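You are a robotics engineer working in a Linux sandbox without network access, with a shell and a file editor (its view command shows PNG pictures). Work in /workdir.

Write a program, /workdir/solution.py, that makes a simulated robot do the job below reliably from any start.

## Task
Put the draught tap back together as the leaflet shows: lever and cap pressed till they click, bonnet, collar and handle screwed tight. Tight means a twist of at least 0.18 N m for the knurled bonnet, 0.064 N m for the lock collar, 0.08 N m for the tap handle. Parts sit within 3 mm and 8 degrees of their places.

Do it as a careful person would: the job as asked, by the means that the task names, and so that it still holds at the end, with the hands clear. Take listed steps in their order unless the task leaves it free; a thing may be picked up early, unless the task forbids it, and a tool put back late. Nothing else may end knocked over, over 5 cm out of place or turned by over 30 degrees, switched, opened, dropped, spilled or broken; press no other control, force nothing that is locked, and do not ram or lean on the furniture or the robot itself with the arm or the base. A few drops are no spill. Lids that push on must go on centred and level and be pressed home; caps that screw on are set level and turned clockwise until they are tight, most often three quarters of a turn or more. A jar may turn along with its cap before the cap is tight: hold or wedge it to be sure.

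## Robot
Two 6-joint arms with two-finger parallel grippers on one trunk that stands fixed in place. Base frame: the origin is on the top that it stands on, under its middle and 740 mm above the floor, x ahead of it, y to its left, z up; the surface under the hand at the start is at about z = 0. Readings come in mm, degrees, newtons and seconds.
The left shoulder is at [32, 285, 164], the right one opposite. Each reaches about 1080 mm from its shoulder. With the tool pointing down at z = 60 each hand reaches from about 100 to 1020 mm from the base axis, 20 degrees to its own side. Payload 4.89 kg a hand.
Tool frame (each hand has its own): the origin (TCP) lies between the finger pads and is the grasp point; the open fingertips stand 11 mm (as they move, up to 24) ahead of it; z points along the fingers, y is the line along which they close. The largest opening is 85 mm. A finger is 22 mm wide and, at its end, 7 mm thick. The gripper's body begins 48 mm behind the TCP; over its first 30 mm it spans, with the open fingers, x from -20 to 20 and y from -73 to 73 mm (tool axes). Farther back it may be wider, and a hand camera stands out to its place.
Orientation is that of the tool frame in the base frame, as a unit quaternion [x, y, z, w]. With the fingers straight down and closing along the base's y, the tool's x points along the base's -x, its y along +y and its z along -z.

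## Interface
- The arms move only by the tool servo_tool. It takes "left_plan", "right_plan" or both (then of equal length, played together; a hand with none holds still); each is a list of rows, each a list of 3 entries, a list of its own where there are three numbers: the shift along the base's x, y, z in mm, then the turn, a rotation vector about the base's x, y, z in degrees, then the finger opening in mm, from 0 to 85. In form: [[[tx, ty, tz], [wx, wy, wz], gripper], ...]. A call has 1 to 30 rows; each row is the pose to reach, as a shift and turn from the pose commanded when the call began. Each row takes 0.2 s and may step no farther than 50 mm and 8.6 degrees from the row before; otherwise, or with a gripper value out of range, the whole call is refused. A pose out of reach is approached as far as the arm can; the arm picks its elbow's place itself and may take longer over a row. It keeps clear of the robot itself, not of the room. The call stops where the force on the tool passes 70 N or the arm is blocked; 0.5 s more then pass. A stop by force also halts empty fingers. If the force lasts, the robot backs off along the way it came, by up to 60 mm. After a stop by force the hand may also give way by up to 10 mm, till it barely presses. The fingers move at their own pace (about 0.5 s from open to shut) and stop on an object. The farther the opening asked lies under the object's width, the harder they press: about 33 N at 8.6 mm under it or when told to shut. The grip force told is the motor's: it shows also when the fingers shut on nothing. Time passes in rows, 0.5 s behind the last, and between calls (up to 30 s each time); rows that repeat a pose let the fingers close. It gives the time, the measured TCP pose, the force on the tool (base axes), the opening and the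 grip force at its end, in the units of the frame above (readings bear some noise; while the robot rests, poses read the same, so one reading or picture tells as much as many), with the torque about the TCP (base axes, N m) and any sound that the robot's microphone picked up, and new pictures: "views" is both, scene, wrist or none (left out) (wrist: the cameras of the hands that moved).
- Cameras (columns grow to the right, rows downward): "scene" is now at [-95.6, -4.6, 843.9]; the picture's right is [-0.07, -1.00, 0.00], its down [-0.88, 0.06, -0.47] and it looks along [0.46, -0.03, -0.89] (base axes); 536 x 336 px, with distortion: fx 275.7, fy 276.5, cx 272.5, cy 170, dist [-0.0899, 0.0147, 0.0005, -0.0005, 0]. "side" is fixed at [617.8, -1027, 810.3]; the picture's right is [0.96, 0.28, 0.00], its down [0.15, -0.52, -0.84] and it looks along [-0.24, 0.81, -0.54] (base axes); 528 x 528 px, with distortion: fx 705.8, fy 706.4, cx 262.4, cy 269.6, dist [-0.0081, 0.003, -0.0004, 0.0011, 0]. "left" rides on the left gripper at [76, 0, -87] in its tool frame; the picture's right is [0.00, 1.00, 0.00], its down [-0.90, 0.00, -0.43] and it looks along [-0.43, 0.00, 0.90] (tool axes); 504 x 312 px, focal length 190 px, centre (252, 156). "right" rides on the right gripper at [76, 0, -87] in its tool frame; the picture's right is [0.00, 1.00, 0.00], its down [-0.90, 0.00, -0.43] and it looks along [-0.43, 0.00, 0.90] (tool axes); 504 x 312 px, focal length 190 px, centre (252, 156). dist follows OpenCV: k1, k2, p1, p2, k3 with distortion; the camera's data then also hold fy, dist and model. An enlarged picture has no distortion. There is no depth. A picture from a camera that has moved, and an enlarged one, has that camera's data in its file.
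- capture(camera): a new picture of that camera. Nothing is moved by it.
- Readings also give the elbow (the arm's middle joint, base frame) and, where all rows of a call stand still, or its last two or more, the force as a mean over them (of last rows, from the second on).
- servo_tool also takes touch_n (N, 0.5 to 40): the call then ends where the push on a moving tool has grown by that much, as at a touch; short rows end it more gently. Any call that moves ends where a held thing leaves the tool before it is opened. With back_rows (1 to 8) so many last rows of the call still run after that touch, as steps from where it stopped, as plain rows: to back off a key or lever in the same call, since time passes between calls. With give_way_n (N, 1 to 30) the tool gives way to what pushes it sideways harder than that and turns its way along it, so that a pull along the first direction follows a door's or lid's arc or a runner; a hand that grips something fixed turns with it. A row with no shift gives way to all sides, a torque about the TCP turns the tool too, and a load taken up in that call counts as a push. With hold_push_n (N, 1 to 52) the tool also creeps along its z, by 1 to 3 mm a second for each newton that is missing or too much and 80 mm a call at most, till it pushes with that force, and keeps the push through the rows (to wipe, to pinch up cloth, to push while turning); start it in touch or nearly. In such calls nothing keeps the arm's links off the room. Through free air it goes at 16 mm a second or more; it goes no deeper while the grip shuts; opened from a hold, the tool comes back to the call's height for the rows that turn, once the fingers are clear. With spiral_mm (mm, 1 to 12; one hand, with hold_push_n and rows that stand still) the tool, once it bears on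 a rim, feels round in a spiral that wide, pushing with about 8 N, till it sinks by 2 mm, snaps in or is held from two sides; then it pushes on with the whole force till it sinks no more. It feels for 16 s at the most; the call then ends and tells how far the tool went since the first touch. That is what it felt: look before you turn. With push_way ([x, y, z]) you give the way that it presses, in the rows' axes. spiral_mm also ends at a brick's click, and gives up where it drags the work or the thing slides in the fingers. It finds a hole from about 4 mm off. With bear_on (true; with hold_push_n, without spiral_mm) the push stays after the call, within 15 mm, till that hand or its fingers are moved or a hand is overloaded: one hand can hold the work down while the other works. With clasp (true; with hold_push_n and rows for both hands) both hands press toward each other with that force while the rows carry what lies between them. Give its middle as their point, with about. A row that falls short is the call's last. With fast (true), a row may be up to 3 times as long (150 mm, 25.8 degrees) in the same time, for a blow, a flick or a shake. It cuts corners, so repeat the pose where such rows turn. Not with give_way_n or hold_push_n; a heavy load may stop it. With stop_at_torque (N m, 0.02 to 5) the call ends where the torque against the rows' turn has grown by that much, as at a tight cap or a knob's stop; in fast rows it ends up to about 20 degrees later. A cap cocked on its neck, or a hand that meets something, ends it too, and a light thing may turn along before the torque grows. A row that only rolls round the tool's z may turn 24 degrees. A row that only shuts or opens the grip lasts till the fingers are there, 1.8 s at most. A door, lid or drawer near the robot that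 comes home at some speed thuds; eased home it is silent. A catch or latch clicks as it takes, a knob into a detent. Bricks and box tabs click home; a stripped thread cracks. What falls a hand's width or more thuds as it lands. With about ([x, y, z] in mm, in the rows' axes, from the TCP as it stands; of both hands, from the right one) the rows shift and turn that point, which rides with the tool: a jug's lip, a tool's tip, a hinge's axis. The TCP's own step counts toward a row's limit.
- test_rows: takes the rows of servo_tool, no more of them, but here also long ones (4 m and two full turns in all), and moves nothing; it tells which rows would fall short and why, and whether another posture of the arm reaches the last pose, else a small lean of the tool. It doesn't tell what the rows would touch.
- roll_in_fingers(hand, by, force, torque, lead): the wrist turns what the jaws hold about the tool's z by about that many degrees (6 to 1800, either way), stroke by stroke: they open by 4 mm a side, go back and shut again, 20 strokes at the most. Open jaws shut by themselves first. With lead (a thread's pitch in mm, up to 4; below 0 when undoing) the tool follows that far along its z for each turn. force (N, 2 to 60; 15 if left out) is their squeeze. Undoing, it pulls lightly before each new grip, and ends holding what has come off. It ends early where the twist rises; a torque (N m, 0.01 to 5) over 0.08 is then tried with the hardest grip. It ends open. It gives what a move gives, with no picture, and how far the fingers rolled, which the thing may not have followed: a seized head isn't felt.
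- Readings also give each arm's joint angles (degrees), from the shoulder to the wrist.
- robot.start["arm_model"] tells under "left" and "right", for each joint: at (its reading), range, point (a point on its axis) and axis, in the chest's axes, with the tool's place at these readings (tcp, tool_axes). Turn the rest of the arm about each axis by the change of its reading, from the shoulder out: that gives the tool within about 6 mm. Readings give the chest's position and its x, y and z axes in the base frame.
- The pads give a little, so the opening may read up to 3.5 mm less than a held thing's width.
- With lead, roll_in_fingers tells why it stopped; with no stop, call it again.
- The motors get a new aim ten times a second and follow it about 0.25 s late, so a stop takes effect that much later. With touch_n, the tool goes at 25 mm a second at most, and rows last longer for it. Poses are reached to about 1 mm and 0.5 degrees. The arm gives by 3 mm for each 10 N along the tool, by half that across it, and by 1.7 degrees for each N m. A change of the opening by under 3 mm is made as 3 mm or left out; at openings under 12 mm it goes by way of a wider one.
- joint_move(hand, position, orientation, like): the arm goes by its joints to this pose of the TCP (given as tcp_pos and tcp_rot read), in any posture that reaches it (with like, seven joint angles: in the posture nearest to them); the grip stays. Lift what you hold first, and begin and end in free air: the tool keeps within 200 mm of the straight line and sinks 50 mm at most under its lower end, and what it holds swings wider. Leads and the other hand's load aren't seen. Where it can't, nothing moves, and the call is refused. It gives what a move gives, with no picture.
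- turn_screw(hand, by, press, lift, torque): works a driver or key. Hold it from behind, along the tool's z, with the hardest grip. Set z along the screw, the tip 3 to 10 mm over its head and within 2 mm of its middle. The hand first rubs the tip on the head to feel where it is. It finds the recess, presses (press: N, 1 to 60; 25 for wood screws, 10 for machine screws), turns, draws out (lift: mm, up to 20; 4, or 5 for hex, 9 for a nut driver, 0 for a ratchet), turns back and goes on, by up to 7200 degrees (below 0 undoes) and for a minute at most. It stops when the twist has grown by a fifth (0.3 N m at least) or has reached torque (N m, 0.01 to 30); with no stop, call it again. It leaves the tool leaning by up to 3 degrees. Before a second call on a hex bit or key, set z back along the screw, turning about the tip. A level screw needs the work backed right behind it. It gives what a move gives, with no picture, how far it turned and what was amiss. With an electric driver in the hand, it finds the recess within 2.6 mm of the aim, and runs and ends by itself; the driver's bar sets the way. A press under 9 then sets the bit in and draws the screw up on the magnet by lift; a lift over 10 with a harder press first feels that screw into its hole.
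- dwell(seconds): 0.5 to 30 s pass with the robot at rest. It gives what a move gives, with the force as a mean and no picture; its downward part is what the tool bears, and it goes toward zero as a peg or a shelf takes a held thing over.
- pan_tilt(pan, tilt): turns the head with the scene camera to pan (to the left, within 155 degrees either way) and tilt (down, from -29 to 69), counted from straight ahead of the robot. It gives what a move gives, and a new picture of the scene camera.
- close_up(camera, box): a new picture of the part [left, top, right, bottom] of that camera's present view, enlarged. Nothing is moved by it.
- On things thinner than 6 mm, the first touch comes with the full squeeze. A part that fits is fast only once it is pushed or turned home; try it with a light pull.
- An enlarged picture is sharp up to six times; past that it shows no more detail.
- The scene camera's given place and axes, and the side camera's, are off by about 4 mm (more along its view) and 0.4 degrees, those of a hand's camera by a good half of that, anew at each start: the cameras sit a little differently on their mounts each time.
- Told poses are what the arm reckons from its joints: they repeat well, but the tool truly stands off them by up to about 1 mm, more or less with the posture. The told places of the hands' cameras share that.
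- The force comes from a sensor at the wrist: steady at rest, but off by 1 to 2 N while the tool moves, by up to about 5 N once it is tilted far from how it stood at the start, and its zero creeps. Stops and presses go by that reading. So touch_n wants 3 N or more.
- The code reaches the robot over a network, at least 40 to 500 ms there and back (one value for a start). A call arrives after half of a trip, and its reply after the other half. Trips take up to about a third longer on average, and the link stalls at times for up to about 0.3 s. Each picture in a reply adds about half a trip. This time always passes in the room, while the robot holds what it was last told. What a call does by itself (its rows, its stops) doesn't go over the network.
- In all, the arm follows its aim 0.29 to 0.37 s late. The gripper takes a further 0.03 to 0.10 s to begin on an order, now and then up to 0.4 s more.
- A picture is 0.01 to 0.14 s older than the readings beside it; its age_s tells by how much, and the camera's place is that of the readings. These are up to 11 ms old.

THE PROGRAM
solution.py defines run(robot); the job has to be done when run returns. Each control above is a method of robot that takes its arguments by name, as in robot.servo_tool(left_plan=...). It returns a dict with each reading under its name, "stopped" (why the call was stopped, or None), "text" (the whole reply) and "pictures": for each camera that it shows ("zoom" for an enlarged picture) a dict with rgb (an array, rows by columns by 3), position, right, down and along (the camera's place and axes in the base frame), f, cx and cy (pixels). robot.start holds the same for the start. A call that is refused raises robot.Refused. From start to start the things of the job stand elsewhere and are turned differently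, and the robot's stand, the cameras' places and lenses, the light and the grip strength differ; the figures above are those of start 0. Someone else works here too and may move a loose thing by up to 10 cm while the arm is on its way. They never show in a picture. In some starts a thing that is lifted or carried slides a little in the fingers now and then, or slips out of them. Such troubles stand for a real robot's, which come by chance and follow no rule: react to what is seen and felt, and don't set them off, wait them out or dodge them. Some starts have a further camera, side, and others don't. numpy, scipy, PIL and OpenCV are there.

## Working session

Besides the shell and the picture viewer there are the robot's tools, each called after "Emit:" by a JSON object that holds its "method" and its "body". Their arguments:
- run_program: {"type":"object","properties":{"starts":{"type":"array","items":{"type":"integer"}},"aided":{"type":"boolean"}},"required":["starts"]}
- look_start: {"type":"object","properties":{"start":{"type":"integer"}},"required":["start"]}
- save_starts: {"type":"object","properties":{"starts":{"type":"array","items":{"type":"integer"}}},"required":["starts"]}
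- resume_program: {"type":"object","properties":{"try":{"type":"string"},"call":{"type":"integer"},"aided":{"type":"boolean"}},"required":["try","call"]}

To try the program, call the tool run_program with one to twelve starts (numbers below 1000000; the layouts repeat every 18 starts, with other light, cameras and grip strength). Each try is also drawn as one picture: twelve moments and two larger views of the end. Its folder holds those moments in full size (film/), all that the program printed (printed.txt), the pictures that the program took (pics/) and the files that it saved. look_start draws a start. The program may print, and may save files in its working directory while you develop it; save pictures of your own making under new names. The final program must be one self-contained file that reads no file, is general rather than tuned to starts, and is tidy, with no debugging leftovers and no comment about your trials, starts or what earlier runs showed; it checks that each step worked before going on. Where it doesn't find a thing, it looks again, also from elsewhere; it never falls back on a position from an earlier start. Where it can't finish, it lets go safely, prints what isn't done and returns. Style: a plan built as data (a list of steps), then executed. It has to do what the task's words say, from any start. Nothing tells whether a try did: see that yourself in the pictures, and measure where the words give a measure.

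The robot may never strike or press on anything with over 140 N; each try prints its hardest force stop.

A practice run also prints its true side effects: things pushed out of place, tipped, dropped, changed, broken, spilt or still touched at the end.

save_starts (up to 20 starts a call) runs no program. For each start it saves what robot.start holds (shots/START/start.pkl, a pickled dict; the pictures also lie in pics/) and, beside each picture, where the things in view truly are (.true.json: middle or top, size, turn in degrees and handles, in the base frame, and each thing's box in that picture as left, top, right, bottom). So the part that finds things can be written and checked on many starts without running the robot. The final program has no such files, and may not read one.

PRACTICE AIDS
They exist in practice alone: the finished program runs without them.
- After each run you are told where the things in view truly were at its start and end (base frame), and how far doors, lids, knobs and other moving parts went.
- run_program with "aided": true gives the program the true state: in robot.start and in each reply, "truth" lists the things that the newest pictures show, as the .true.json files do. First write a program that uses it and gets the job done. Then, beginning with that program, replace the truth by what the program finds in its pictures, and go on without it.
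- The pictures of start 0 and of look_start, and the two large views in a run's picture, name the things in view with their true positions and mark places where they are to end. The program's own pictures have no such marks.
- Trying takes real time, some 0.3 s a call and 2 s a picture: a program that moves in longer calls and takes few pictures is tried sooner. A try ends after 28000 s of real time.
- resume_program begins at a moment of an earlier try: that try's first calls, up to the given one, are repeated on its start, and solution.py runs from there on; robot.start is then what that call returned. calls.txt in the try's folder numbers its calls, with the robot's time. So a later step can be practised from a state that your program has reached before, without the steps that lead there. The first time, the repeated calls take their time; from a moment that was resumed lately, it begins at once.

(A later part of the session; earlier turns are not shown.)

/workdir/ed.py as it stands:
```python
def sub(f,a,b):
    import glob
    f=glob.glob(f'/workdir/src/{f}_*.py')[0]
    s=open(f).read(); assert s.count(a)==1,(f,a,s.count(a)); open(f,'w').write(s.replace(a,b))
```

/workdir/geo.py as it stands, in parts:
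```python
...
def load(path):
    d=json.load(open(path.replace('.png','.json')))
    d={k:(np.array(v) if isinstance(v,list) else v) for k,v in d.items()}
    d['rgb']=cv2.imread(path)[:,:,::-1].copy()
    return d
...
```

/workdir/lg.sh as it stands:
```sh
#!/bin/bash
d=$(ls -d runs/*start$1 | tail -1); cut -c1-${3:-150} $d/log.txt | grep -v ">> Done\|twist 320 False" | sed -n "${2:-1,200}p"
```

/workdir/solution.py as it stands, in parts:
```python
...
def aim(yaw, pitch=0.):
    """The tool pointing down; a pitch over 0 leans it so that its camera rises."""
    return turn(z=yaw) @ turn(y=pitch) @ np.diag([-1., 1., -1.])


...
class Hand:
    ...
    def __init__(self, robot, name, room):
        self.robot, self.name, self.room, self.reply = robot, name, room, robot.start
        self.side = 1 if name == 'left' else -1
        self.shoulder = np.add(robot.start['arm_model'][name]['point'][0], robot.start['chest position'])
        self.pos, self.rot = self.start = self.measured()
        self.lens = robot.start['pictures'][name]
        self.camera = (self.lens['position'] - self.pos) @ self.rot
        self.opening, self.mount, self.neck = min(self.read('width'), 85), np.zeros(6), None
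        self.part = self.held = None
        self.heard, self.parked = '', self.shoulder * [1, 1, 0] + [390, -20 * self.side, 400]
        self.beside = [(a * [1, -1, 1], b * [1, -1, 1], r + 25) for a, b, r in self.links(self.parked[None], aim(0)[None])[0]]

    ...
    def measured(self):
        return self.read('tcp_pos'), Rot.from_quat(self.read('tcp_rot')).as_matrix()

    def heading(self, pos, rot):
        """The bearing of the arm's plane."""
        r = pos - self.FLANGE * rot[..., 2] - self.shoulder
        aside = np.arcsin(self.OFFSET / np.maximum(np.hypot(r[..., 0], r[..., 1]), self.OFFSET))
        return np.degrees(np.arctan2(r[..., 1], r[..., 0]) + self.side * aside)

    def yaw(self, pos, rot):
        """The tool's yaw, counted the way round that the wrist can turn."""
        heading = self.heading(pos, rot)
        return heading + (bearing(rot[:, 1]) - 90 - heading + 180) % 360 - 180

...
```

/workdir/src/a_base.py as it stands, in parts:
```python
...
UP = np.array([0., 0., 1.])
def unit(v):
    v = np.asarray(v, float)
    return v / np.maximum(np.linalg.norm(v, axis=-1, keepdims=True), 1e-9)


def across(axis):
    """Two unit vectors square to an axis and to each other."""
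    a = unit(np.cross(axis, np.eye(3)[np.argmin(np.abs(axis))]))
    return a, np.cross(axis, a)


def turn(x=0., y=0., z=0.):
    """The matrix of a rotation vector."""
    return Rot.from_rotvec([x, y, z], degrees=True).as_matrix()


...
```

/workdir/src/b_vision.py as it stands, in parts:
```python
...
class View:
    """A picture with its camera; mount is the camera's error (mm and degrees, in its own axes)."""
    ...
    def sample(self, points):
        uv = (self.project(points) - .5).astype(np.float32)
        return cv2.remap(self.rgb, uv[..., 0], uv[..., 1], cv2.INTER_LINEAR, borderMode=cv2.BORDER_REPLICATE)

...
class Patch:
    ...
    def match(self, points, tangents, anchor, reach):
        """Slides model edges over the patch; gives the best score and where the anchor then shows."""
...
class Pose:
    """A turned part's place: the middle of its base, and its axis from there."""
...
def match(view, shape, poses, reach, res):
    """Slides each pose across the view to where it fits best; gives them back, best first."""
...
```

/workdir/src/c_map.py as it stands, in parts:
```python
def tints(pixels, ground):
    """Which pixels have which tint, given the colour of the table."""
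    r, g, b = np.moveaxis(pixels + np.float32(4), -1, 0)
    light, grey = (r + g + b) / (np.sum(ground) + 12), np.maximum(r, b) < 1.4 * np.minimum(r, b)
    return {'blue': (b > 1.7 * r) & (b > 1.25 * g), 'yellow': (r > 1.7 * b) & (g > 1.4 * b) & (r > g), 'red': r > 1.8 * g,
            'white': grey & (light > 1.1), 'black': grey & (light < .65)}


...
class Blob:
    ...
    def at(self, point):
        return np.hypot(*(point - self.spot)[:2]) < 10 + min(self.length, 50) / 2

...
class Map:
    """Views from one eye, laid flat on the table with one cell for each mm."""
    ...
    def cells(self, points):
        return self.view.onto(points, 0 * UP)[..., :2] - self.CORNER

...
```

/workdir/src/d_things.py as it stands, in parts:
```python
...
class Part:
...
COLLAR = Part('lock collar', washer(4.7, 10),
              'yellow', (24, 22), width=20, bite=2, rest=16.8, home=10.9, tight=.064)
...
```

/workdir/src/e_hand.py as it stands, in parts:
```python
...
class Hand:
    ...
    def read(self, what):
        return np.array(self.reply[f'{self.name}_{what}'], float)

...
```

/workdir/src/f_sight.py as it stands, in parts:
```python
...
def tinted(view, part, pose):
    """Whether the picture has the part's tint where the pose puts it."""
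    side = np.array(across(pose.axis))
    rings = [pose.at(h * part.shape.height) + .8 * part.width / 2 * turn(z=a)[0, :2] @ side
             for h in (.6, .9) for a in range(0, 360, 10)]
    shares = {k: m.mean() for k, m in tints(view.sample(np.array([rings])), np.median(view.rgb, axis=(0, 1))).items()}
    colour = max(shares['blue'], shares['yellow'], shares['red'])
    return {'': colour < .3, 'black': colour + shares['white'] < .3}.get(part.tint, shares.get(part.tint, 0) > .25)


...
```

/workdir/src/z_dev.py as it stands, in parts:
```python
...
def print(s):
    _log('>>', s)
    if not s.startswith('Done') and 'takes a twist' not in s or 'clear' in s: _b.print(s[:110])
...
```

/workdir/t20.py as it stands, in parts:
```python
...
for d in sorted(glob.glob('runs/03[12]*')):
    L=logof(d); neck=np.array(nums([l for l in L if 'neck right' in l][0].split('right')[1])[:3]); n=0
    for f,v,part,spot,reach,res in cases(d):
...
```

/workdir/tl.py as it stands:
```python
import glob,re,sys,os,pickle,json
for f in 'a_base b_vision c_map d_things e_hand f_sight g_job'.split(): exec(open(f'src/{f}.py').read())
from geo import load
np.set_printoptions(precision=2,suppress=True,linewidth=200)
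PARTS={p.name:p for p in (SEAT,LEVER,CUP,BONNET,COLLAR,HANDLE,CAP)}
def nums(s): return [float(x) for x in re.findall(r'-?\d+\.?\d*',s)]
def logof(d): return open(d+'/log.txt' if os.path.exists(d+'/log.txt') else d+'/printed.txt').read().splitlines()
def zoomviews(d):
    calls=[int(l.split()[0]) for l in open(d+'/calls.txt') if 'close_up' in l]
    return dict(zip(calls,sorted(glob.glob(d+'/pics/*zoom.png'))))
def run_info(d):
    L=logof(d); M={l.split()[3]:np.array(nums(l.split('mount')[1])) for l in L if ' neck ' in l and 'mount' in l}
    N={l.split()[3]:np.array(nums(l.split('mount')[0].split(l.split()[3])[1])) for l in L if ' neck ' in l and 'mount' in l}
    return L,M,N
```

View /workdir/v/a.png

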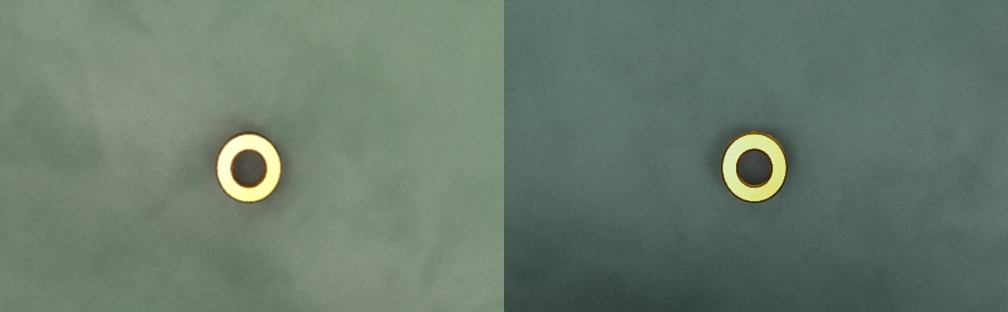

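```bash
cd /workdir && cat > t41.py <<'EOF'
exec(open("tl.py").read())
import collections
rows=collections.defaultdict(list)
def ring(view,part,pose):
    side=np.array(across(pose.axis))
    rings=[pose.at(h*part.shape.height)+.8*part.width/2*turn(z=a)[0,:2]@side for h in (.6,.9) for a in range(0,360,10)]
    return view.sample(np.array([rings]))[0].astype(float)
for d in sorted(glob.glob('runs/03[2-9]*')+glob.glob('runs/04*')):
    if not os.path.exists(d+'/log.txt'): continue
    L,M,N=run_info(d); z=zoomviews(d)
    for i,l in enumerate(L):
        m=re.match(r'\[(\d+) t\d+\] pick_out (.*?) \[(.*?)\] (\d+) mid(.*)',l)
        if m and i+2<len(L) and ' took ' in L[i+2]:
            pic=load(z[int(m[1])]); hand=L[i+2].split()[3]; part=PARTS[m[2]]; n=nums(m[5])
            axis=turn(z=n[4])@turn(y=n[3])@UP; pose=Pose(np.array(n[:3])-part.middle*axis,axis)
            v=View(pic,M[hand]); px=ring(v,part,pose); g=np.median(v.rgb,axis=(0,1))
            rows[part.name].append((d,np.median(px,0),g,px))
for d,call,spot,hand in (('runs/041_start59',310,(339.1,351.5,1),'left'),('runs/041_start87',396,(372.17,166.7,1),'left')):
    L,M,N=run_info(d); z=zoomviews(d); v=View(load(z[call]),M[hand]); px=ring(v,COLLAR,Pose(np.array(spot),UP))
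    rows['lock collar'].append((d,np.median(px,0),np.median(v.rgb,axis=(0,1)),px))
pickle.dump(dict(rows),open('tint.pkl','wb'))
for k,r in rows.items():
    print(k,len(r))
    med=np.array([x[1] for x in r])+4
    for name,val in (('r/b',med[:,0]/med[:,2]),('g/b',med[:,1]/med[:,2]),('r/g',med[:,0]/med[:,1]),('light',med.sum(1)/np.array([x[2].sum()+12 for x in r]))):
        print('   ',name,np.percentile(val,[0,5,25,50,75,95,100]))
g=np.array([x[2] for r in rows.values() for x in r])+4
print('ground',[np.percentile(v,[0,5,50,95,100]) for v in (g[:,0]/g[:,2],g[:,1]/g[:,2],g[:,0]/g[:,1])])
for x in rows['lock collar'][-2:]: print(x[:3])
EOF
python t41.py
```

```text
ball seat 73
    r/b [0.96 0.97 1.04 1.06 1.11 1.16 1.21]
    g/b [0.99 0.99 1.03 1.05 1.06 1.09 1.1 ]
    r/g [0.97 0.97 1.   1.02 1.04 1.08 1.11]
    light [1.37 1.45 1.52 1.56 1.62 2.03 2.09]
ball lever 56
    r/b [0.85 0.88 0.95 0.99 1.04 1.15 1.2 ]
    g/b [0.99 1.01 1.04 1.08 1.11 1.14 1.2 ]
    r/g [0.84 0.86 0.89 0.91 0.95 1.03 1.05]
    light [0.54 0.59 0.64 0.67 0.71 0.84 0.92]
bearing cup 49
    r/b [0.32 0.41 0.46 0.47 0.49 0.54 0.57]
    g/b [0.57 0.59 0.62 0.64 0.66 0.67 0.69]
    r/g [0.57 0.7  0.73 0.74 0.76 0.8  0.83]
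    light [0.98 1.03 1.08 1.1  1.16 1.25 1.28]
bonnet 89
    r/b [0.87 0.92 0.95 1.01 1.05 1.13 1.25]
    g/b [0.92 0.93 0.95 1.   1.01 1.07 1.16]
    r/g [0.83 0.95 0.99 1.01 1.04 1.11 1.17]
    light [0.55 0.6  0.64 0.72 1.28 2.25 2.39]
lock collar 55
    r/b [1.33 1.67 2.12 2.34 3.35 3.69 3.9 ]
    g/b [1.21 1.63 1.97 2.1  2.72 2.89 3.01]
    r/g [0.96 1.02 1.08 1.11 1.23 1.29 1.3 ]
    light [0.56 1.25 1.59 1.75 1.84 1.91 2.1 ]
handle 26
    r/b [1.89 1.91 2.25 2.54 2.82 4.15 4.18]
    g/b [0.91 0.92 0.95 0.98 1.01 1.03 1.06]
    r/g [1.9  1.96 2.26 2.6  2.82 4.44 4.58]
    light [0.68 0.71 0.86 0.9  0.96 1.12 1.16]
cap 31
    r/b [0.87 0.9  0.97 0.99 1.06 1.11 1.15]
    g/b [0.93 0.94 0.97 1.   1.03 1.07 1.14]
    r/g [0.92 0.93 0.97 1.   1.04 1.08 1.1 ]
    light [0.24 0.29 0.31 0.32 0.34 0.66 0.72]
ground [array([0.85, 0.86, 0.96, 1.06, 1.19]), array([1.05, 1.06, 1.13, 1.18, 1.23]), array([0.79, 0.81, 0.85, 0.92, 1.  ])]
('runs/041_start59', array([255. , 255. , 190.5]), array([124., 140., 121.]))
('runs/041_start87', array([223., 233., 151.]), array([ 88., 110., 102.]))
```

```bash
cd /workdir && cat > t42.py <<'EOF'
exec(open("tl.py").read())
ims=[]
for d in sorted(glob.glob('runs/038*')+glob.glob('runs/041*')):
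    L,M,N=run_info(d); z=zoomviews(d)
    l=[l for l in L if ' survey ' in l][0]
    b=nums(l.split("'board'")[1].replace('float64',''))
    views=[View(load(z[k])) for k in sorted(z)[:4]]
    m=Map(views); o=np.array([b[0],b[1],10.]); 
    pts=np.array([o+turn(z=b[2])@[x,y,0] for x in range(-64,65,4) for y in (-28,-25,25,28)])
    c=m.cells(pts).astype(int); px=m.rgb[c[:,0],c[:,1]]+4.; g=np.median(m.rgb[m.seen&(m.foreign<.1)],0)+4.
    med=np.median(px,0); print(d,med,g,'r/b %.2f g/b %.2f light %.2f'%(med[0]/med[2],med[1]/med[2],med.sum()/g.sum()))
    if len(ims)<2: ims.append(m.rgb[::-2,::-2,::-1])
cv2.imwrite('v/a.png',np.hstack(ims))
EOF
python t42.py
```

```text
runs/038_start37 [258. 254. 234.] [116. 136. 114.] r/b 1.10 g/b 1.09 light 2.04
runs/038_start43 [196.5 191.  182. ] [ 85. 105.  92.] r/b 1.08 g/b 1.05 light 2.02
runs/038_start44 [213. 218. 217.] [ 98. 128. 117.] r/b 0.98 g/b 1.00 light 1.89
runs/038_start46 [224. 209. 188.] [ 94. 108.  90.] r/b 1.19 g/b 1.11 light 2.13
runs/038_start47 [211. 217. 214.] [ 84. 109.  99.] r/b 0.99 g/b 1.01 light 2.20
runs/038_start48 [208.5 203.  193. ] [ 90. 111.  96.] r/b 1.08 g/b 1.05 light 2.04
runs/038_start50 [232. 220. 208.] [102. 122. 106.] r/b 1.12 g/b 1.06 light 2.00
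runs/038_start53 [226. 215. 204.] [ 97. 115. 100.] r/b 1.11 g/b 1.05 light 2.07
runs/041_start54 [200. 198. 196.] [ 87. 110. 101.] r/b 1.02 g/b 1.01 light 1.99
runs/041_start56 [223. 208. 194.] [ 99. 117. 100.] r/b 1.15 g/b 1.07 light 1.98
runs/041_start59 [256. 245. 223.] [114. 136. 113.] r/b 1.15 g/b 1.10 light 1.99
runs/041_start61 [231. 232. 222.] [102. 129. 114.] r/b 1.04 g/b 1.05 light 1.99
runs/041_start74 [201. 193. 178.] [ 90. 109.  92.] r/b 1.13 g/b 1.08 light 1.97
runs/041_start87 [211. 213. 212.] [ 87. 110. 101.] r/b 1.00 g/b 1.00 light 2.13
```

```bash
cd /workdir && ./lg.sh 54 1,400 170 | grep -v "twist\|tighten" | tail -50; echo; ./lg.sh 56 1,400 170 | grep -v "twist\|tighten" | sed -n 25,70p
```

```text
[481 t696] pin_down mid [ 379.68 -280.11    8.6 ] slant 0.0 yaw 35 score 0.54
[485 t704] took right yaw -165 lean -0 [-0.29  0.   25.3 ] F [-0.2  0.2 -1.5] Tz -0.01 w 30.1 gf 26.1
[486 t704]    ! test_rows right hand would fall short: row 13, 14, 15 (row 13: joint 6 at its end (1 is at the shoulder); short by 2.0 mm and 25.0 degrees; another postur
[487 t704]    ! test_rows right hand would fall short: row 13, 14, 15 (row 13: joint 6 at its end (1 is at the shoulder); short by 2.0 mm and 25.0 degrees; another postur
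[487 t704] >> bonnet: the bonnet cannot be brought over the tap; trying again
[492 t713] put down [ 380.5 -280.1   54.9]
[495 t715] pick_out bonnet [ 380.16 -280.28    0.2 ] 28 mid [ 380.41 -279.86    8.12] slant 1.9 yaw -114 score 0.52
[498 t717] pin_down mid [ 380.37 -280.45    8.6 ] slant 0.0 yaw 50 score 0.54
[502 t724] took right yaw -165 lean -0 [-0.23  0.   25.3 ] F [-0.2  0.4 -1.1] Tz 0.00 w 29.4 gf 24.7
[503 t724]    ! test_rows right hand would fall short: row 13, 14, 15 (row 13: joint 6 at its end (1 is at the shoulder); short by 2.0 mm and 25.0 degrees; another postur
[504 t724]    ! test_rows right hand would fall short: row 13, 14, 15 (row 13: joint 6 at its end (1 is at the shoulder); short by 2.0 mm and 25.0 degrees; another postur
[504 t724] >> bonnet: the bonnet cannot be brought over the tap; trying again
[509 t733] put down [ 380.5 -279.4   55. ]
[512 t735] pick_out bonnet [ 380.19 -279.62    0.2 ] 28 mid [ 380.24 -279.17    8.04] slant 2.2 yaw -110 score 0.54
[515 t738] pin_down mid [ 380.23 -279.86    8.73] slant 0.0 yaw 64 score 0.55
[519 t745] took right yaw -165 lean 0 [ 0.48 -0.   25.27] F [ 0.3  0.  -1.3] Tz 0.00 w 30.1 gf 25.1
[520 t745]    ! test_rows right hand would fall short: row 13, 14, 15 (row 13: joint 6 at its end (1 is at the shoulder); short by 2.0 mm and 25.0 degrees; another postur
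[521 t745]    ! test_rows right hand would fall short: row 13, 14, 15 (row 13: joint 6 at its end (1 is at the shoulder); short by 2.0 mm and 25.0 degrees; another postur
[521 t745] >> bonnet: the bonnet cannot be brought over the tap; trying again
[526 t754] put down [ 379.5 -280.1   55.1]
[529 t756] pick_out bonnet [ 379.96 -279.85    0.2 ] 28 mid [ 379.66 -279.57    7.94] slant 2.4 yaw -108 score 0.53
[532 t758] pin_down mid [ 379.81 -280.      8.6 ] slant 0.0 yaw 58 score 0.55
[536 t766] took right yaw -165 lean 0 [ 0.15  0.   25.3 ] F [-0.3 -0.3 -1.4] Tz -0.01 w 30.1 gf 24.9
[537 t766]    ! test_rows right hand would fall short: row 13, 14, 15 (row 13: joint 6 at its end (1 is at the shoulder); short by 2.0 mm and 24.0 degrees; another postur
[538 t766]    ! test_rows right hand would fall short: row 13, 14, 15 (row 13: joint 6 at its end (1 is at the shoulder); short by 2.0 mm and 24.0 degrees; another postur
[538 t766] >> bonnet: the bonnet cannot be brought over the tap; trying again
[543 t774] put down [ 379.8 -280.    54.7]
[546 t776] pick_out bonnet [ 379.93 -279.93    0.2 ] 28 mid [ 380.24 -279.28    8.06] slant 2.2 yaw -110 score 0.53
[549 t779] pin_down mid [ 380.18 -279.85    9.01] slant 0.0 yaw 117 score 0.52
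[553 t786] took right yaw -165 lean -0 [-0.18  0.   25.29] F [-0.3  0.3 -1.4] Tz -0.01 w 29.1 gf 25.4
[554 t786]    ! test_rows right hand would fall short: row 13, 14, 15 (row 13: joint 6 at its end (1 is at the shoulder); short by 2.0 mm and 24.0 degrees; another postur
[555 t786]    ! test_rows right hand would fall short: row 13, 14, 15 (row 13: joint 6 at its end (1 is at the shoulder); short by 2.0 mm and 24.0 degrees; another postur
[555 t786] >> bonnet: the bonnet cannot be brought over the tap; trying again
[560 t795] put down [ 380.3 -279.7   55.4]
[563 t797] pick_out bonnet [ 380.01 -279.84    0.2 ] 28 mid [ 380.13 -279.32    7.71] slant 2.3 yaw -109 score 0.54
[566 t799] pin_down mid [ 380.1  -279.96    9.13] slant 0.0 yaw 96 score 0.51
[570 t806] took right yaw -165 lean -0 [ 0.    0.   24.97] F [ 0.   0.4 -1.1] Tz 0.00 w 30.1 gf 24.9
[571 t806]    ! test_rows right hand would fall short: row 13, 14, 15 (row 13: joint 6 at its end (1 is at the shoulder); short by 2.0 mm and 24.0 degrees; another postur
[572 t806]    ! test_rows right hand would fall short: row 13, 14, 15 (row 13: joint 6 at its end (1 is at the shoulder); short by 2.0 mm and 24.0 degrees; another postur
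[572 t806] >> bonnet: the bonnet cannot be brought over the tap; trying again
[577 t815] put down [ 380.2 -280.4   55.2]
[580 t817] pick_out bonnet [ 380.13 -280.39    0.2 ] 28 mid [ 380.21 -279.78    8.11] slant 2.0 yaw -112 score 0.53
[583 t820] pin_down mid [ 380.21 -280.06    8.6 ] slant 0.0 yaw 73 score 0.55
[587 t827] took right yaw -165 lean -0 [ 0.06 -0.   24.7 ] F [ 0.2  0.2 -1.1] Tz 0.00 w 30.1 gf 25.0
[588 t827]    ! test_rows right hand would fall short: row 13, 14, 15 (row 13: joint 6 at its end (1 is at the shoulder); short by 2.0 mm and 25.0 degrees; another postur
[589 t827]    ! test_rows right hand would fall short: row 13, 14, 15 (row 13: joint 6 at its end (1 is at the shoulder); short by 2.0 mm and 25.0 degrees; another postur
[589 t827] >> bonnet: the bonnet cannot be brought over the tap; trying again
[589 t827] >> Stopped: the bonnet is not in its place. Not done: screw on the bonnet; screw on the lock collar; screw on the handle; press on the cap; move the hands clea
[594 t836] put down [ 380.1 -279.5   54.4]
[597 t843] real 617 s, cpu 43 s

[126 t216] took right yaw 60 lean -45 [17.38  0.   48.09] F [-0.6 -1.5  1.8] Tz -0.06 w 8.4 gf 34.6
[129 t221] in_fingers shift [ 1.45 -0.    1.46] lean 0.0 score 0.42
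[129 t221]    true-est [-0.26 -0.1  -1.64] tilt 0
[130 t225]   push 4 False h -5.18  F [ 1.4  2.9 -3.4] Tz -0.05 w 8.4 gf 35.0
[131 t228]   push 3.5 True h -8.50  F [ 1.2  2.7 -2.5] Tz -0.05 w 8.4 gf 34.7
[131 t228] set on -8.50 (rest -7.0) off [ 0.37 -0.09] F [ 1.2  2.7 -2.5] Tz -0.05 w 8.4 gf 34.7
[132 t230]    ! servo_tool heard: snap
[132 t230]   push 25 False h -21.22 heard: snap F [0.8 3.5 9.4] Tz -0.04 w 8.4 gf 34.3
[138 t238] on_tap -0.91 true (array([325., -30., 123.]), 1, -141.0) score 0.34 off [0.35 0.01] slant 0.8
[142 t246] pick_out bearing cup [ 262.17 -137.89   -0.7 ] 28 mid [ 262.43 -138.68    6.21] slant 0.8 yaw 104 score 0.58
[145 t250] pin_down mid [ 262.39 -139.15    4.4 ] slant 0.0 yaw 77 score 0.57
[149 t257] took right yaw -90 lean -0 [-0.13 -0.   28.6 ] F [-0.1  0.1  0. ] Tz 0.00 w 17.3 gf 35.1
[155 t268] dropped bearing cup -55 [ 310. -160.  129.] (array([ 361., -240.,    5.]), 0, -108.0)
[158 t274] pick_out bearing cup [ 309.82 -159.79   -0.7 ] 28 None
[161 t278] scan [ 309.82 -159.79    9.  ] 6
[164 t282] pick_out bearing cup [ 359.59 -238.49   -0.7 ] 28 mid [ 360.9  -239.09    5.62] slant 0.7 yaw 64 score 0.56
[164 t282] >> bearing cup: no hand can get at the bearing cup; looking again
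[167 t285] pick_out bearing cup [ 360.9  -239.09   -0.7 ] 28 mid [ 360.87 -239.17    5.58] slant 0.7 yaw 76 score 0.56
[167 t285] >> bearing cup: no hand can get at the bearing cup; looking again
[170 t288] pick_out bearing cup [ 360.87 -239.17   -0.7 ] 28 mid [ 360.84 -239.16    5.55] slant 0.8 yaw 64 score 0.55
[170 t288] >> bearing cup: no hand can get at the bearing cup; looking again
[173 t291] pick_out bearing cup [ 360.84 -239.16   -0.7 ] 28 mid [ 360.86 -239.14    5.46] slant 0.8 yaw 74 score 0.55
[173 t291] >> bearing cup: no hand can get at the bearing cup; looking again
[176 t295] scan [ 359.59 -238.49    9.  ] 6
[179 t298] pick_out bearing cup [ 405.15 -255.85    9.3 ] 62 mid [ 361.57 -239.04    8.69] slant 0.6 yaw 86 score 0.45
[179 t298] >> bearing cup: no hand can get at the bearing cup; looking again
[182 t302] pick_out bearing cup [ 361.57 -239.04   -0.7 ] 28 mid [ 360.9  -239.14    6.23] slant 1.2 yaw 10 score 0.56
[182 t302] >> bearing cup: no hand can get at the bearing cup; looking again
[185 t305] pick_out bearing cup [ 360.9  -239.14   -0.7 ] 28 mid [ 361.02 -239.17    6.12] slant 0.6 yaw 12 score 0.56
[185 t305] >> bearing cup: no hand can get at the bearing cup; looking again
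[188 t308] pick_out bearing cup [ 361.02 -239.17   -0.7 ] 28 mid [ 360.99 -239.16    6.27] slant 1.0 yaw 3 score 0.55
[188 t308] >> bearing cup: no hand can get at the bearing cup; looking again
[191 t313] scan [435.15 -29.85   0.  ] 6
[194 t317] pick_out bearing cup [348.65 -29.85   7.3 ] 62 None
[202 t326] survey {'leaflet': (array([ 535.15, -153.85]), np.float64(3.0)), 'tap': (array([325.15, -29.85]), np.float64(0.0)), 'board': (array([ 405.15, -255.85]), np.flo
[205 t333] scan [170. 290.   0.] 6
[210 t341] scan [ 170. -290.    0.] 6
[213 t346] scan [120.   0.   0.] 6
[219 t358] scan [ 20. 150.   0.] 7
[226 t372] scan [  20. -150.    0.] 7
[232 t382] scan [400. 280.   0.] 7
[237 t389] scan [ 400. -280.    0.] 7
[240 t393] scan [280.   0.   0.] 7
[245 t402] scan [260. 460.   0.] 7
[250 t409] scan [ 260. -460.    0.] 7
[255 t416] scan [580. 440.   0.] 7
```

```bash
cd /workdir && ./lg.sh 54 1,400 330 | grep -v "twist\|tighten" | grep -n "" | sed -n '/dropped bonnet/,+42p' | cut -c1-330; python - <<'EOF'
import pickle,glob
s=pickle.load(open(glob.glob('/workdir/shots/*/start.pkl')[0],'rb'))
print(s['arm_model']['right']['range'], s['arm_model']['right']['at'])
EOF
```

```text
79:[299 t451] dropped bonnet -55 [ 340. -320.  118.] (array([ 344., -421.,    9.]), 0, -47.0)
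80:[302 t456] pick_out bonnet [ 339.88 -320.06    0.2 ] 28 None
81:[305 t461] pick_out bonnet [474.61  86.54   0.2 ] 28 None
82:[308 t466] pick_out bonnet [ 156.27 -165.31    0.2 ] 28 mid [ 156.03 -163.91   10.3 ] slant 178.4 yaw 85 score 0.30
83:[311 t471] pin_down None
84:[311 t471] >> bonnet: the bonnet is no longer as it was seen; looking again
85:[314 t474] pick_out bonnet [ 156.03 -163.91    0.2 ] 28 mid [ 156.   -164.11   10.05] slant 178.6 yaw 113 score 0.31
86:[317 t479] pin_down mid [ 157.13 -164.21    9.8 ] slant 180.0 yaw -8 score 0.25
87:[322 t488] >> bonnet: the fingers closed to 24 mm, not on the bonnet; looking again
88:[325 t492] pick_out bonnet [ 156.   -164.11    0.2 ] 28 mid [ 156.21 -163.9    10.37] slant 178.4 yaw 97 score 0.29
89:[329 t500] pin_down None
90:[329 t500] >> bonnet: the bonnet is no longer as it was seen; looking again
91:[333 t506] pick_out bonnet [ 156.21 -163.9     0.2 ] 28 mid [ 156.29 -163.87    9.98] slant 178.5 yaw 100 score 0.30
92:[337 t516] pin_down mid [ 156.43 -163.62    9.81] slant 180.0 yaw -163 score 0.24
93:[342 t524] >> bonnet: the fingers closed to 24 mm, not on the bonnet; looking again
94:[342 t524] scan [117.58 381.74   9.  ] 6
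95:[345 t528] scan [ 156.27 -165.31    9.  ] 5
96:[350 t536] scan [474.61  86.54   9.  ] 5
97:[355 t543] scan [ 339.88 -320.06    9.  ] 6
98:[359 t551] pick_out bonnet [ 344.95 -421.59    0.2 ] 28 mid [ 344.51 -420.18    8.63] slant 3.4 yaw -132 score 0.49
99:[362 t553] pin_down mid [ 344.32 -420.44    8.59] slant 0.0 yaw 17 score 0.56
100:[366 t560] took right yaw -165 lean -0 [-0.17  0.   24.81] F [-0.3  0.4 -0.8] Tz 0.01 w 29.4 gf 24.8
101:[367 t560]    ! test_rows right hand would fall short: row 13, 14, 15 (row 13: joint 6 at its end (1 is at the shoulder); short by 2.0 mm and 25.0 degrees; another posture of the arm reaches the last pose)
102:[368 t560]    ! test_rows right hand would fall short: row 13, 14, 15 (row 13: joint 6 at its end (1 is at the shoulder); short by 2.0 mm and 25.0 degrees; another posture of the arm reaches the last pose)
103:[368 t560] >> bonnet: the bonnet cannot be brought over the tap; trying again
104:[373 t570] put down [ 380.2 -280.2   54.5]
105:[376 t571] pick_out bonnet [ 379.99 -280.24    0.2 ] 28 mid [ 379.99 -280.04    8.  ] slant 2.2 yaw -103 score 0.53
106:[379 t574] pin_down mid [ 379.92 -280.28    9.22] slant 0.0 yaw 54 score 0.53
107:[383 t581] took right yaw -165 lean -0 [-0.54  0.   24.79] F [-0.6  0.8 -1.2] Tz 0.00 w 30.1 gf 24.7
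108:[384 t581]    ! test_rows right hand would fall short: row 13, 14, 15 (row 13: joint 6 at its end (1 is at the shoulder); short by 2.0 mm and 25.0 degrees; another posture of the arm reaches the last pose)
109:[385 t581]    ! test_rows right hand would fall short: row 13, 14, 15 (row 13: joint 6 at its end (1 is at the shoulder); short by 2.0 mm and 25.0 degrees; another posture of the arm reaches the last pose)
110:[385 t581] >> bonnet: the bonnet cannot be brought over the tap; trying again
111:[390 t590] put down [ 381.  -279.8   55.2]
112:[393 t592] pick_out bonnet [ 380.54 -280.1     0.2 ] 28 mid [ 380.55 -279.84    8.13] slant 2.1 yaw -108 score 0.54
113:[396 t594] pin_down mid [ 380.45 -280.16    9.05] slant 0.0 yaw 78 score 0.51
114:[400 t602] took right yaw -165 lean 0 [-0.19  0.   25.15] F [-0.6  0.8 -1.1] Tz 0.01 w 29.4 gf 24.7
115:[401 t602]    ! test_rows right hand would fall short: row 13, 14, 15 (row 13: joint 6 at its end (1 is at the shoulder); short by 2.0 mm and 25.0 degrees; another posture of the arm reaches the last pose)
116:[402 t602]    ! test_rows right hand would fall short: row 13, 14, 15 (row 13: joint 6 at its end (1 is at the shoulder); short by 2.0 mm and 25.0 degrees; another posture of the arm reaches the last pose)
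117:[402 t602] >> bonnet: the bonnet cannot be brought over the tap; trying again
118:[407 t610] put down [ 380.4 -280.3   55.3]
119:[410 t612] pick_out bonnet [ 380.34 -280.39    0.2 ] 28 mid [ 380.61 -279.72    8.18] slant 1.8 yaw -121 score 0.52
120:[413 t614] pin_down mid [ 380.52 -280.25    9.35] slant 0.0 yaw 136 score 0.51
121:[417 t622] took right yaw -165 lean 0 [-0.02  0.   25.25] F [-0.5  0.8 -1.1] Tz 0.00 w 29.4 gf 24.6
[[-170.0, 170.0], [-95.0, 112.0], [0.0, 0.0], [2.0, 164.0], [-66.0, 273.0], [-170.0, 170.0], [-175.0, 175.0]] [40.79, 7.67, 0.0, 87.25, 94.91, 89.97, 40.8]
```

```bash
cd /workdir && grep " neck \| survey " runs/041_start54/log.txt | cut -c1-250; cat src/[a-g]_*.py > solution.py; cat >> solution.py <<'EOF'

def run(robot):
    np.set_printoptions(precision=1, suppress=True)
    s = robot.start
    print(s['right_joint angles'], s['right_tcp_pos'], s['right_tcp_rot'])
    s = dict(s); 
    h = Hand.__new__(Hand); h.robot, h.name, h.reply, h.side = robot, 'right', s, -1
    h.shoulder = np.array([32, -285, 164.]); h.pos, h.rot = h.measured(); h.opening = 0
    print('heading', h.heading(h.pos, h.rot), 'yaw', h.yaw(h.pos, h.rot))
    p = np.array([NX, NY, 170.])
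    for wound in (160, 140, 120):
        rot = aim(h.heading(p, aim(0)) + wound)
        arc = h.arc(p, rot, 200)
        check = [*arc[:-1:len(arc) // 12 + 1], arc[-1], (p, rot)]
        print(len(arc), [np.round(r[1][2]) for r in h.rows(check)['right_plan']])
        print(robot.test_rows(**h.rows(check))['text'][:300])
EOF
python - <<'EOF'
import re
l=[l for l in open('/workdir/runs/041_start54/log.txt') if ' neck right' in l][0]
n=re.findall(r'-?\d+\.?\d*',l.split('right')[1])
s=open('/workdir/solution.py').read().replace('NX',n[0]).replace('NY',n[1]); open('/workdir/solution.py','w').write(s)
EOF
```

```text
[9 t7] survey {'leaflet': (array([534.5,  84.5]), np.float64(-5.0)), 'tap': (array([330.5, -31.5]), np.float64(0.0)), 'board': (array([ 510.5, -237.5]), np.float64(128.0))} 8
[31 t45] neck left [325.03 -30.55 119.1 ] mount [-0.21 -1.27 -3.45  0.21 -0.01  0.23]
[31 t45] >> Done: measure the neck with the left hand.
[54 t79] neck right [324.47 -29.88 119.5 ] mount [-1.55  0.21  1.43 -0.   -0.28 -0.29]
[54 t79] >> Done: measure the neck with the right hand.
[94 t135] survey {'leaflet': (array([528.47,  86.12]), np.float64(-5.0)), 'tap': (array([324.47, -29.88]), np.float64(0.0)), 'board': (array([ 504.47, -235.88]), np.float64(128.0))} 9
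```

Emit:
{"method": "resume_program", "body": {"try": "041_start54", "call": 366}}

```text
start 54: the program ran to its end; ended at 561 s after 3 calls; force stops 0; side effects: tap bonnet is still touched; picture: runs/042_start54/film.png
truly, at the start (base frame, mm): ball seat middle [161.0, 24.0, 5.0], turned -77.0 degrees; bearing cup middle [277.0, -256.0, 5.0], turned -168.0 degrees; ball lever middle [352.0, -132.0, 6.0], turned -60.0 degrees; knurled bonnet middle [400.0, 40.0, 9.0], turned -94.0 degrees; lock collar middle [475.0, 87.0, 5.0], turned -102.0 degrees; tap handle middle [525.0, -262.0, 58.0], turned -52.0 degrees; handle cap middle [157.0, -164.0, 10.0], turned -43.0 degrees; tap leaflet middle [618.0, 80.0, 133.0], turned -95.0 degrees; drying board middle [503.0, -235.0, 14.0], turned -52.0 degrees
truly, at the end (base frame, mm): ball seat middle [325.0, -30.0, 104.0], turned -178.0 degrees; bearing cup middle [325.0, -30.0, 120.0], turned 151.0 degrees; ball lever middle [325.0, -30.0, 123.0], turned -141.0 degrees; knurled bonnet middle [344.0, -421.0, 35.0], turned -47.0 degrees; lock collar middle [475.0, 87.0, 5.0], turned -102.0 degrees; tap handle middle [525.0, -262.0, 58.0], turned -52.0 degrees; handle cap middle [157.0, -164.0, 10.0], turned -43.0 degrees; drying board middle [503.0, -235.0, 14.0], turned -52.0 degrees
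[-28.2, -17.1, 0.0, 152.3, 135.0, 90.0, 136.8] [344.5, -420.6, 50.1] [0.991, 0.131, -0.001, 0.0]
heading -46.54922803316761 yaw -164.93950820297852
45 [np.float64(0.0), np.float64(31.0), np.float64(63.0), np.float64(94.0), np.float64(126.0), np.float64(157.0), np.float64(189.0), np.float64(220.0), np.float64(252.0), np.float64(283.0), np.float64(314.0), np.float64(346.0), np.float64(346.0)]
every row is in reach
42 [np.float64(0.0), np.float64(32.0), np.float64(64.0), np.float64(95.0), np.float64(127.0), np.float64(159.0), np.float64(191.0), np.float64(223.0), np.float64(254.0), np.float64(286.0), np.float64(318.0), np.float64(326.0), np.float64(326.0)]
every row is in reach
40 [np.float64(0.0), np.float64(31.0), np.float64(63.0), np.float64(94.0), np.float64(125.0), np.float64(157.0), np.float64(188.0), np.float64(220.0), np.float64(251.0), np.float64(282.0), np.float64(306.0), np.float64(306.0)]
every row is in reach
```

```bash
cd /workdir && python - <<'EOF'
import pickle,glob,numpy as np
s=pickle.load(open(glob.glob('/workdir/shots/*/start.pkl')[0],'rb'))
print(s['arm_model']['right']['point'][0], s['chest position'])
sh=np.add(s['arm_model']['right']['point'][0], s['chest position'])
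t=open('solution.py').read().replace("np.array([32, -285, 164.])","np.array(%s)"%sh.tolist()).replace("[np.round(r[1][2]) for","[int(r[1][2]) for")
open('solution.py','w').write(t)
EOF
```

```text
[60.0, -420.0, 0.0] [0.1, 0.2, 164.0]
```

Emit:
{"method": "resume_program", "body": {"try": "041_start54", "call": 366}}

```text
start 54: the program ran to its end; ended at 561 s after 3 calls; force stops 0; side effects: tap bonnet is still touched; picture: runs/043_start54/film.png
truly, at the start (base frame, mm): ball seat middle [161.0, 24.0, 5.0], turned -77.0 degrees; bearing cup middle [277.0, -256.0, 5.0], turned -168.0 degrees; ball lever middle [352.0, -132.0, 6.0], turned -60.0 degrees; knurled bonnet middle [400.0, 40.0, 9.0], turned -94.0 degrees; lock collar middle [475.0, 87.0, 5.0], turned -102.0 degrees; tap handle middle [525.0, -262.0, 58.0], turned -52.0 degrees; handle cap middle [157.0, -164.0, 10.0], turned -43.0 degrees; tap leaflet middle [618.0, 80.0, 133.0], turned -95.0 degrees; drying board middle [503.0, -235.0, 14.0], turned -52.0 degrees
truly, at the end (base frame, mm): bearing cup middle [325.0, -30.0, 120.0], turned 151.0 degrees; ball lever middle [325.0, -30.0, 123.0], turned -141.0 degrees; knurled bonnet middle [344.0, -421.0, 35.0], turned -47.0 degrees; lock collar middle [475.0, 87.0, 5.0], turned -102.0 degrees; tap handle middle [525.0, -262.0, 58.0], turned -52.0 degrees; handle cap middle [157.0, -164.0, 10.0], turned -43.0 degrees; drying board middle [503.0, -235.0, 14.0], turned -52.0 degrees
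[-28.2, -17.1, 0.0, 152.3, 135.0, 90.0, 136.8] [344.5, -420.6, 50.1] [0.991, 0.131, -0.001, 0.0]
heading -28.206576522837715 yaw -164.93950820297852
47 [0, 31, 63, 95, 126, 158, 190, 221, 253, 285, 316, 348, 4, 4]
right hand would fall short: row 13, 14 (row 13: joint 6 at its end (1 is at the shoulder); short by 3.0 mm and 25.0 degrees; another posture of the arm reaches the last pose)
45 [0, 31, 62, 93, 125, 156, 187, 219, 250, 281, 312, 344, 344]
every row is in reach
42 [0, 31, 63, 94, 126, 158, 189, 221, 253, 284, 316, 324, 324]
every row is in reach
```

```bash
cd /workdir && cat ed.py; python - <<'EOF'
from ed import sub
sub('e', "last = min((w, w - 360 * unit(w)), key=lambda v: np.linalg.norm(v - last))", "last = min((w + more * unit(w) for more in (0, -360, 360)), key=lambda v: np.linalg.norm(v - last))")
sub('c', "np.maximum(r, b) < 1.4 * np.minimum(r, b)", "np.maximum(r, b) < 1.3 * np.minimum(r, b)")
sub('c', """    return {'blue': (b > 1.7 * r) & (b > 1.25 * g), 'yellow': (r > 1.7 * b) & (g > 1.4 * b) & (r > g), 'red': r > 1.8 * g,
            'white': grey & (light > 1.1), 'black': grey & (light < .65)}""", """    yellow = np.where(light > 1.4, np.minimum(r, g) > 1.25 * b, (r > 1.7 * b) & (g > 1.4 * b) & (r > g))
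    return {'blue': (b > 1.7 * r) & (b > 1.25 * g), 'yellow': yellow, 'red': r > 1.8 * g,
            'white': grey & ~yellow & (light > 1.1), 'black': grey & (light < .65)}""")
sub('c', "colours = tints(self.rgb, 0)", "colours = tints(self.rgb, self.ground)")
sub('c', "        self.foreign = np.clip(2.5 * off - 1, 0, 1) * self.seen\n", "        self.foreign, self.ground = np.clip(2.5 * off - 1, 0, 1) * self.seen, np.median(self.rgb[table], axis=0)\n")
sub('c', "np.maximum(r, b) < 1.3 * np.minimum(r, b)", "np.maximum(r, b) < 1.4 * np.minimum(r, b)")
EOF
cat > t43.py <<'EOF'
exec(open("tl.py").read())
rows=pickle.load(open('tint.pkl','rb'))
for k,r in rows.items():
    print(k)
    sh=[{t:m.mean() for t,m in tints(x[3],x[2]).items()} for x in r]
    for t in ('blue','yellow','red','white','black'): print('   ',t,np.percentile([s[t] for s in sh],[0,3,25,50,75,97,100]))
EOF
python t43.py; grep -h "did not take" runs/0[234]*/log.txt runs/0[234]*/printed.txt | wc -l;  grep -c "did not take" runs/0[34]*/log.txt | grep -v ":0"; cat t29.py; grep " survey" runs/041_start56/log.txt | head -1; grep -i "handle" runs/041_start56/printed.txt | head -3 | cut -c1-300
```

```text
def sub(f,a,b):
    import glob
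    f=glob.glob(f'/workdir/src/{f}_*.py')[0]
    s=open(f).read(); assert s.count(a)==1,(f,a,s.count(a)); open(f,'w').write(s.replace(a,b))
ball seat
    blue [0. 0. 0. 0. 0. 0. 0.]
    yellow [0. 0. 0. 0. 0. 0. 0.]
    red [0. 0. 0. 0. 0. 0. 0.]
    white [0.92 1.   1.   1.   1.   1.   1.  ]
    black [0. 0. 0. 0. 0. 0. 0.]
ball lever
    blue [0. 0. 0. 0. 0. 0. 0.]
    yellow [0. 0. 0. 0. 0. 0. 0.]
    red [0. 0. 0. 0. 0. 0. 0.]
    white [0.07 0.07 0.12 0.17 0.19 0.28 0.28]
    black [0.14 0.18 0.37 0.46 0.52 0.69 0.72]
bearing cup
    blue [0.67 0.99 1.   1.   1.   1.   1.  ]
    yellow [0. 0. 0. 0. 0. 0. 0.]
    red [0. 0. 0. 0. 0. 0. 0.]
    white [0. 0. 0. 0. 0. 0. 0.]
    black [0. 0. 0. 0. 0. 0. 0.]
bonnet
    blue [0. 0. 0. 0. 0. 0. 0.]
    yellow [0. 0. 0. 0. 0. 0. 0.]
    red [0. 0. 0. 0. 0. 0. 0.]
    white [0.12 0.14 0.17 0.24 0.53 0.86 1.  ]
    black [0.   0.   0.17 0.35 0.51 0.6  0.61]
lock collar
    blue [0. 0. 0. 0. 0. 0. 0.]
    yellow [0.68 0.71 1.   1.   1.   1.   1.  ]
    red [0. 0. 0. 0. 0. 0. 0.]
    white [0.   0.   0.   0.   0.   0.24 0.31]
    black [0.   0.   0.   0.   0.   0.   0.22]
handle
    blue [0. 0. 0. 0. 0. 0. 0.]
    yellow [0. 0. 0. 0. 0. 0. 0.]
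    red [0.57 0.58 0.76 0.81 0.83 0.97 0.97]
    white [0.   0.   0.   0.   0.   0.   0.01]
    black [0. 0. 0. 0. 0. 0. 0.]
cap
    blue [0. 0. 0. 0. 0. 0. 0.]
    yellow [0. 0. 0. 0. 0. 0. 0.]
    red [0. 0. 0. 0. 0. 0. 0.]
    white [0.   0.   0.   0.   0.   0.   0.03]
    black [0.36 0.46 1.   1.   1.   1.   1.  ]
28
runs/041_start61/log.txt:14
import glob,json,time,sys,pickle,os
for f in 'a_base b_vision c_map d_things e_hand f_sight g_job'.split(): exec(open(f'src/{f}.py').read())
np.set_printoptions(precision=0,suppress=True,linewidth=200)
L=pickle.load(open('layouts.pkl','rb'))
rng=np.random.default_rng(0)
part={'lever':LEVER,'seat':SEAT,'bonnet':BONNET,'cap':CAP}[sys.argv[1]]
class R: start=pickle.load(open(f'shots/11/start.pkl','rb'))
job=Job(R); room=job.room; room.places=dict(L[11][0]); room.align(np.array([275,70,119.]))
fx=room.fixture('tap','board'); im=np.full((500,400,3),255,np.uint8); n=bad=0; t=time.time()
px=lambda p:(int((p[0]-190)*1.6),int((200-p[1])*1.2))
for s in fx: cv2.polylines(im,[cv2.convexHull(np.array([px(c) for c in s.corners()]))],True,(0,0,0))
while n<200:
    spot=np.array([rng.uniform(200,400),rng.uniform(-220,170),0]); pose=part.resting(spot,97 if part is LEVER else 0,rng.uniform(0,360))
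    d=min(min(s.distance(np.r_[pose.at(h)[:2],4])-r for r,h in part.shape.p) for s in fx)
    if not 0<d<6: continue
    n+=1; ok=len(job.rank(grips(part,pose,job.hands.values())))>0; bad+=not ok
    c=(0,160,0) if ok else (0,0,255); cv2.line(im,px(pose.at(0)),px(pose.at(part.shape.height)),c); cv2.circle(im,px(pose.at(11.6)),5,c)
print(bad,n,time.time()-t); cv2.imwrite('v/a.png',im)
[9 t7] survey {'leaflet': (array([ 534.5, -159.5]), np.float64(3.0)), 'tap': (array([324.5, -35.5]), np.float64(0.0)), 'board': (array([ 404.5, -261.5]), np.float64(79.0))} 7
```

```bash
cd /workdir && python - <<'EOF'
from ed import sub
sub('f', '''    """Whether the picture has the part's tint where the pose puts it."""
    side = np.array(across(pose.axis))
    rings = [pose.at(h * part.shape.height) + .8 * part.width / 2 * turn(z=a)[0, :2] @ side
             for h in (.6, .9) for a in range(0, 360, 10)]
''', '''    """Whether the picture has the part's tint where the pose puts it; where its face glares, its rim still shows it."""
    side = np.array(across(pose.axis))
    rings = [pose.at(h * part.shape.height) + out * part.width / 2 * turn(z=a)[0, :2] @ side
             for h, out in ((.6, .8), (.7, .96), (.9, .8)) for a in range(0, 360, 10)]
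''')
sub('f', '''    return {'': colour < .3, 'black': colour + shares['white'] < .3}.get(part.tint, shares.get(part.tint, 0) > .25)
''', '''    plain = {'': colour < .3, 'black': colour + shares['white'] < .35, 'white': shares['white'] > .25 and colour < .12}
    return plain[part.tint] if part.tint in plain else shares[part.tint] > .12
''')
EOF
cat > t44.py <<'EOF'
exec(open("tl.py").read())
import collections
rows=collections.defaultdict(list)
def add(d,v,part,pose):
    for gain in (1,1.35):
        v.rgb=np.clip(v.rgb*float(gain),0,255).astype(np.uint8)
        rows[part.name,gain].append([tinted(v,p,Pose(pose.base,pose.axis)) if p is part else tinted(v,Part('',part.shape,p.tint,(0,0),part.width,0,0,0),pose) for p in PARTS.values()])
for d in sorted(glob.glob('runs/03[2-9]*')+glob.glob('runs/04[01]*')):
    if not os.path.exists(d+'/log.txt'): continue
    L,M,N=run_info(d); z=zoomviews(d)
    for i,l in enumerate(L):
        m=re.match(r'\[(\d+) t\d+\] pick_out (.*?) \[(.*?)\] (\d+) mid(.*)',l)
        if m and i+2<len(L) and ' took ' in L[i+2]:
            pic=load(z[int(m[1])]); hand=L[i+2].split()[3]; part=PARTS[m[2]]; n=nums(m[5])
            axis=turn(z=n[4])@turn(y=n[3])@UP; pose=Pose(np.array(n[:3])-part.middle*axis,axis)
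            add(d,View(pic,M[hand]),part,pose)
for d,call,spot,hand in (('runs/041_start59',310,(339.1,351.5,1),'left'),('runs/041_start87',396,(372.17,166.7,1),'left')):
    L,M,N=run_info(d); z=zoomviews(d); add(d,View(load(z[call]),M[hand]),COLLAR,Pose(np.array(spot),UP))
print(list(PARTS))
for k,r in rows.items(): print(k,len(r),np.sum(r,0))
EOF
python t44.py
```

```text
['ball seat', 'ball lever', 'bearing cup', 'bonnet', 'lock collar', 'handle', 'cap']
('ball seat', 1) 73 [73 73  0 73  0  0  0]
('ball seat', 1.35) 73 [73 73  0 73  0  0  0]
('ball lever', 1) 56 [ 1 56  0 56  0  0 56]
('ball lever', 1.35) 56 [ 1 56  0 56  0  0 56]
('bearing cup', 1) 49 [ 0  0 49  0  0  0  0]
('bearing cup', 1.35) 49 [ 0  0 49  0  0  0  0]
('bonnet', 1) 89 [29 89  0 89  0  0 64]
('bonnet', 1.35) 89 [29 89  0 89  0  0 64]
('lock collar', 1) 55 [ 0  0  0  0 55  0  0]
('lock collar', 1.35) 55 [ 0  1  0  1 55  0  0]
('handle', 1) 26 [ 0  0  0  0  0 26  0]
('handle', 1.35) 26 [ 0  0  0  0  0 26  0]
('cap', 1) 31 [ 0 31  0 31  0  0 31]
('cap', 1.35) 31 [ 0 31  0 31  0  0 31]
```

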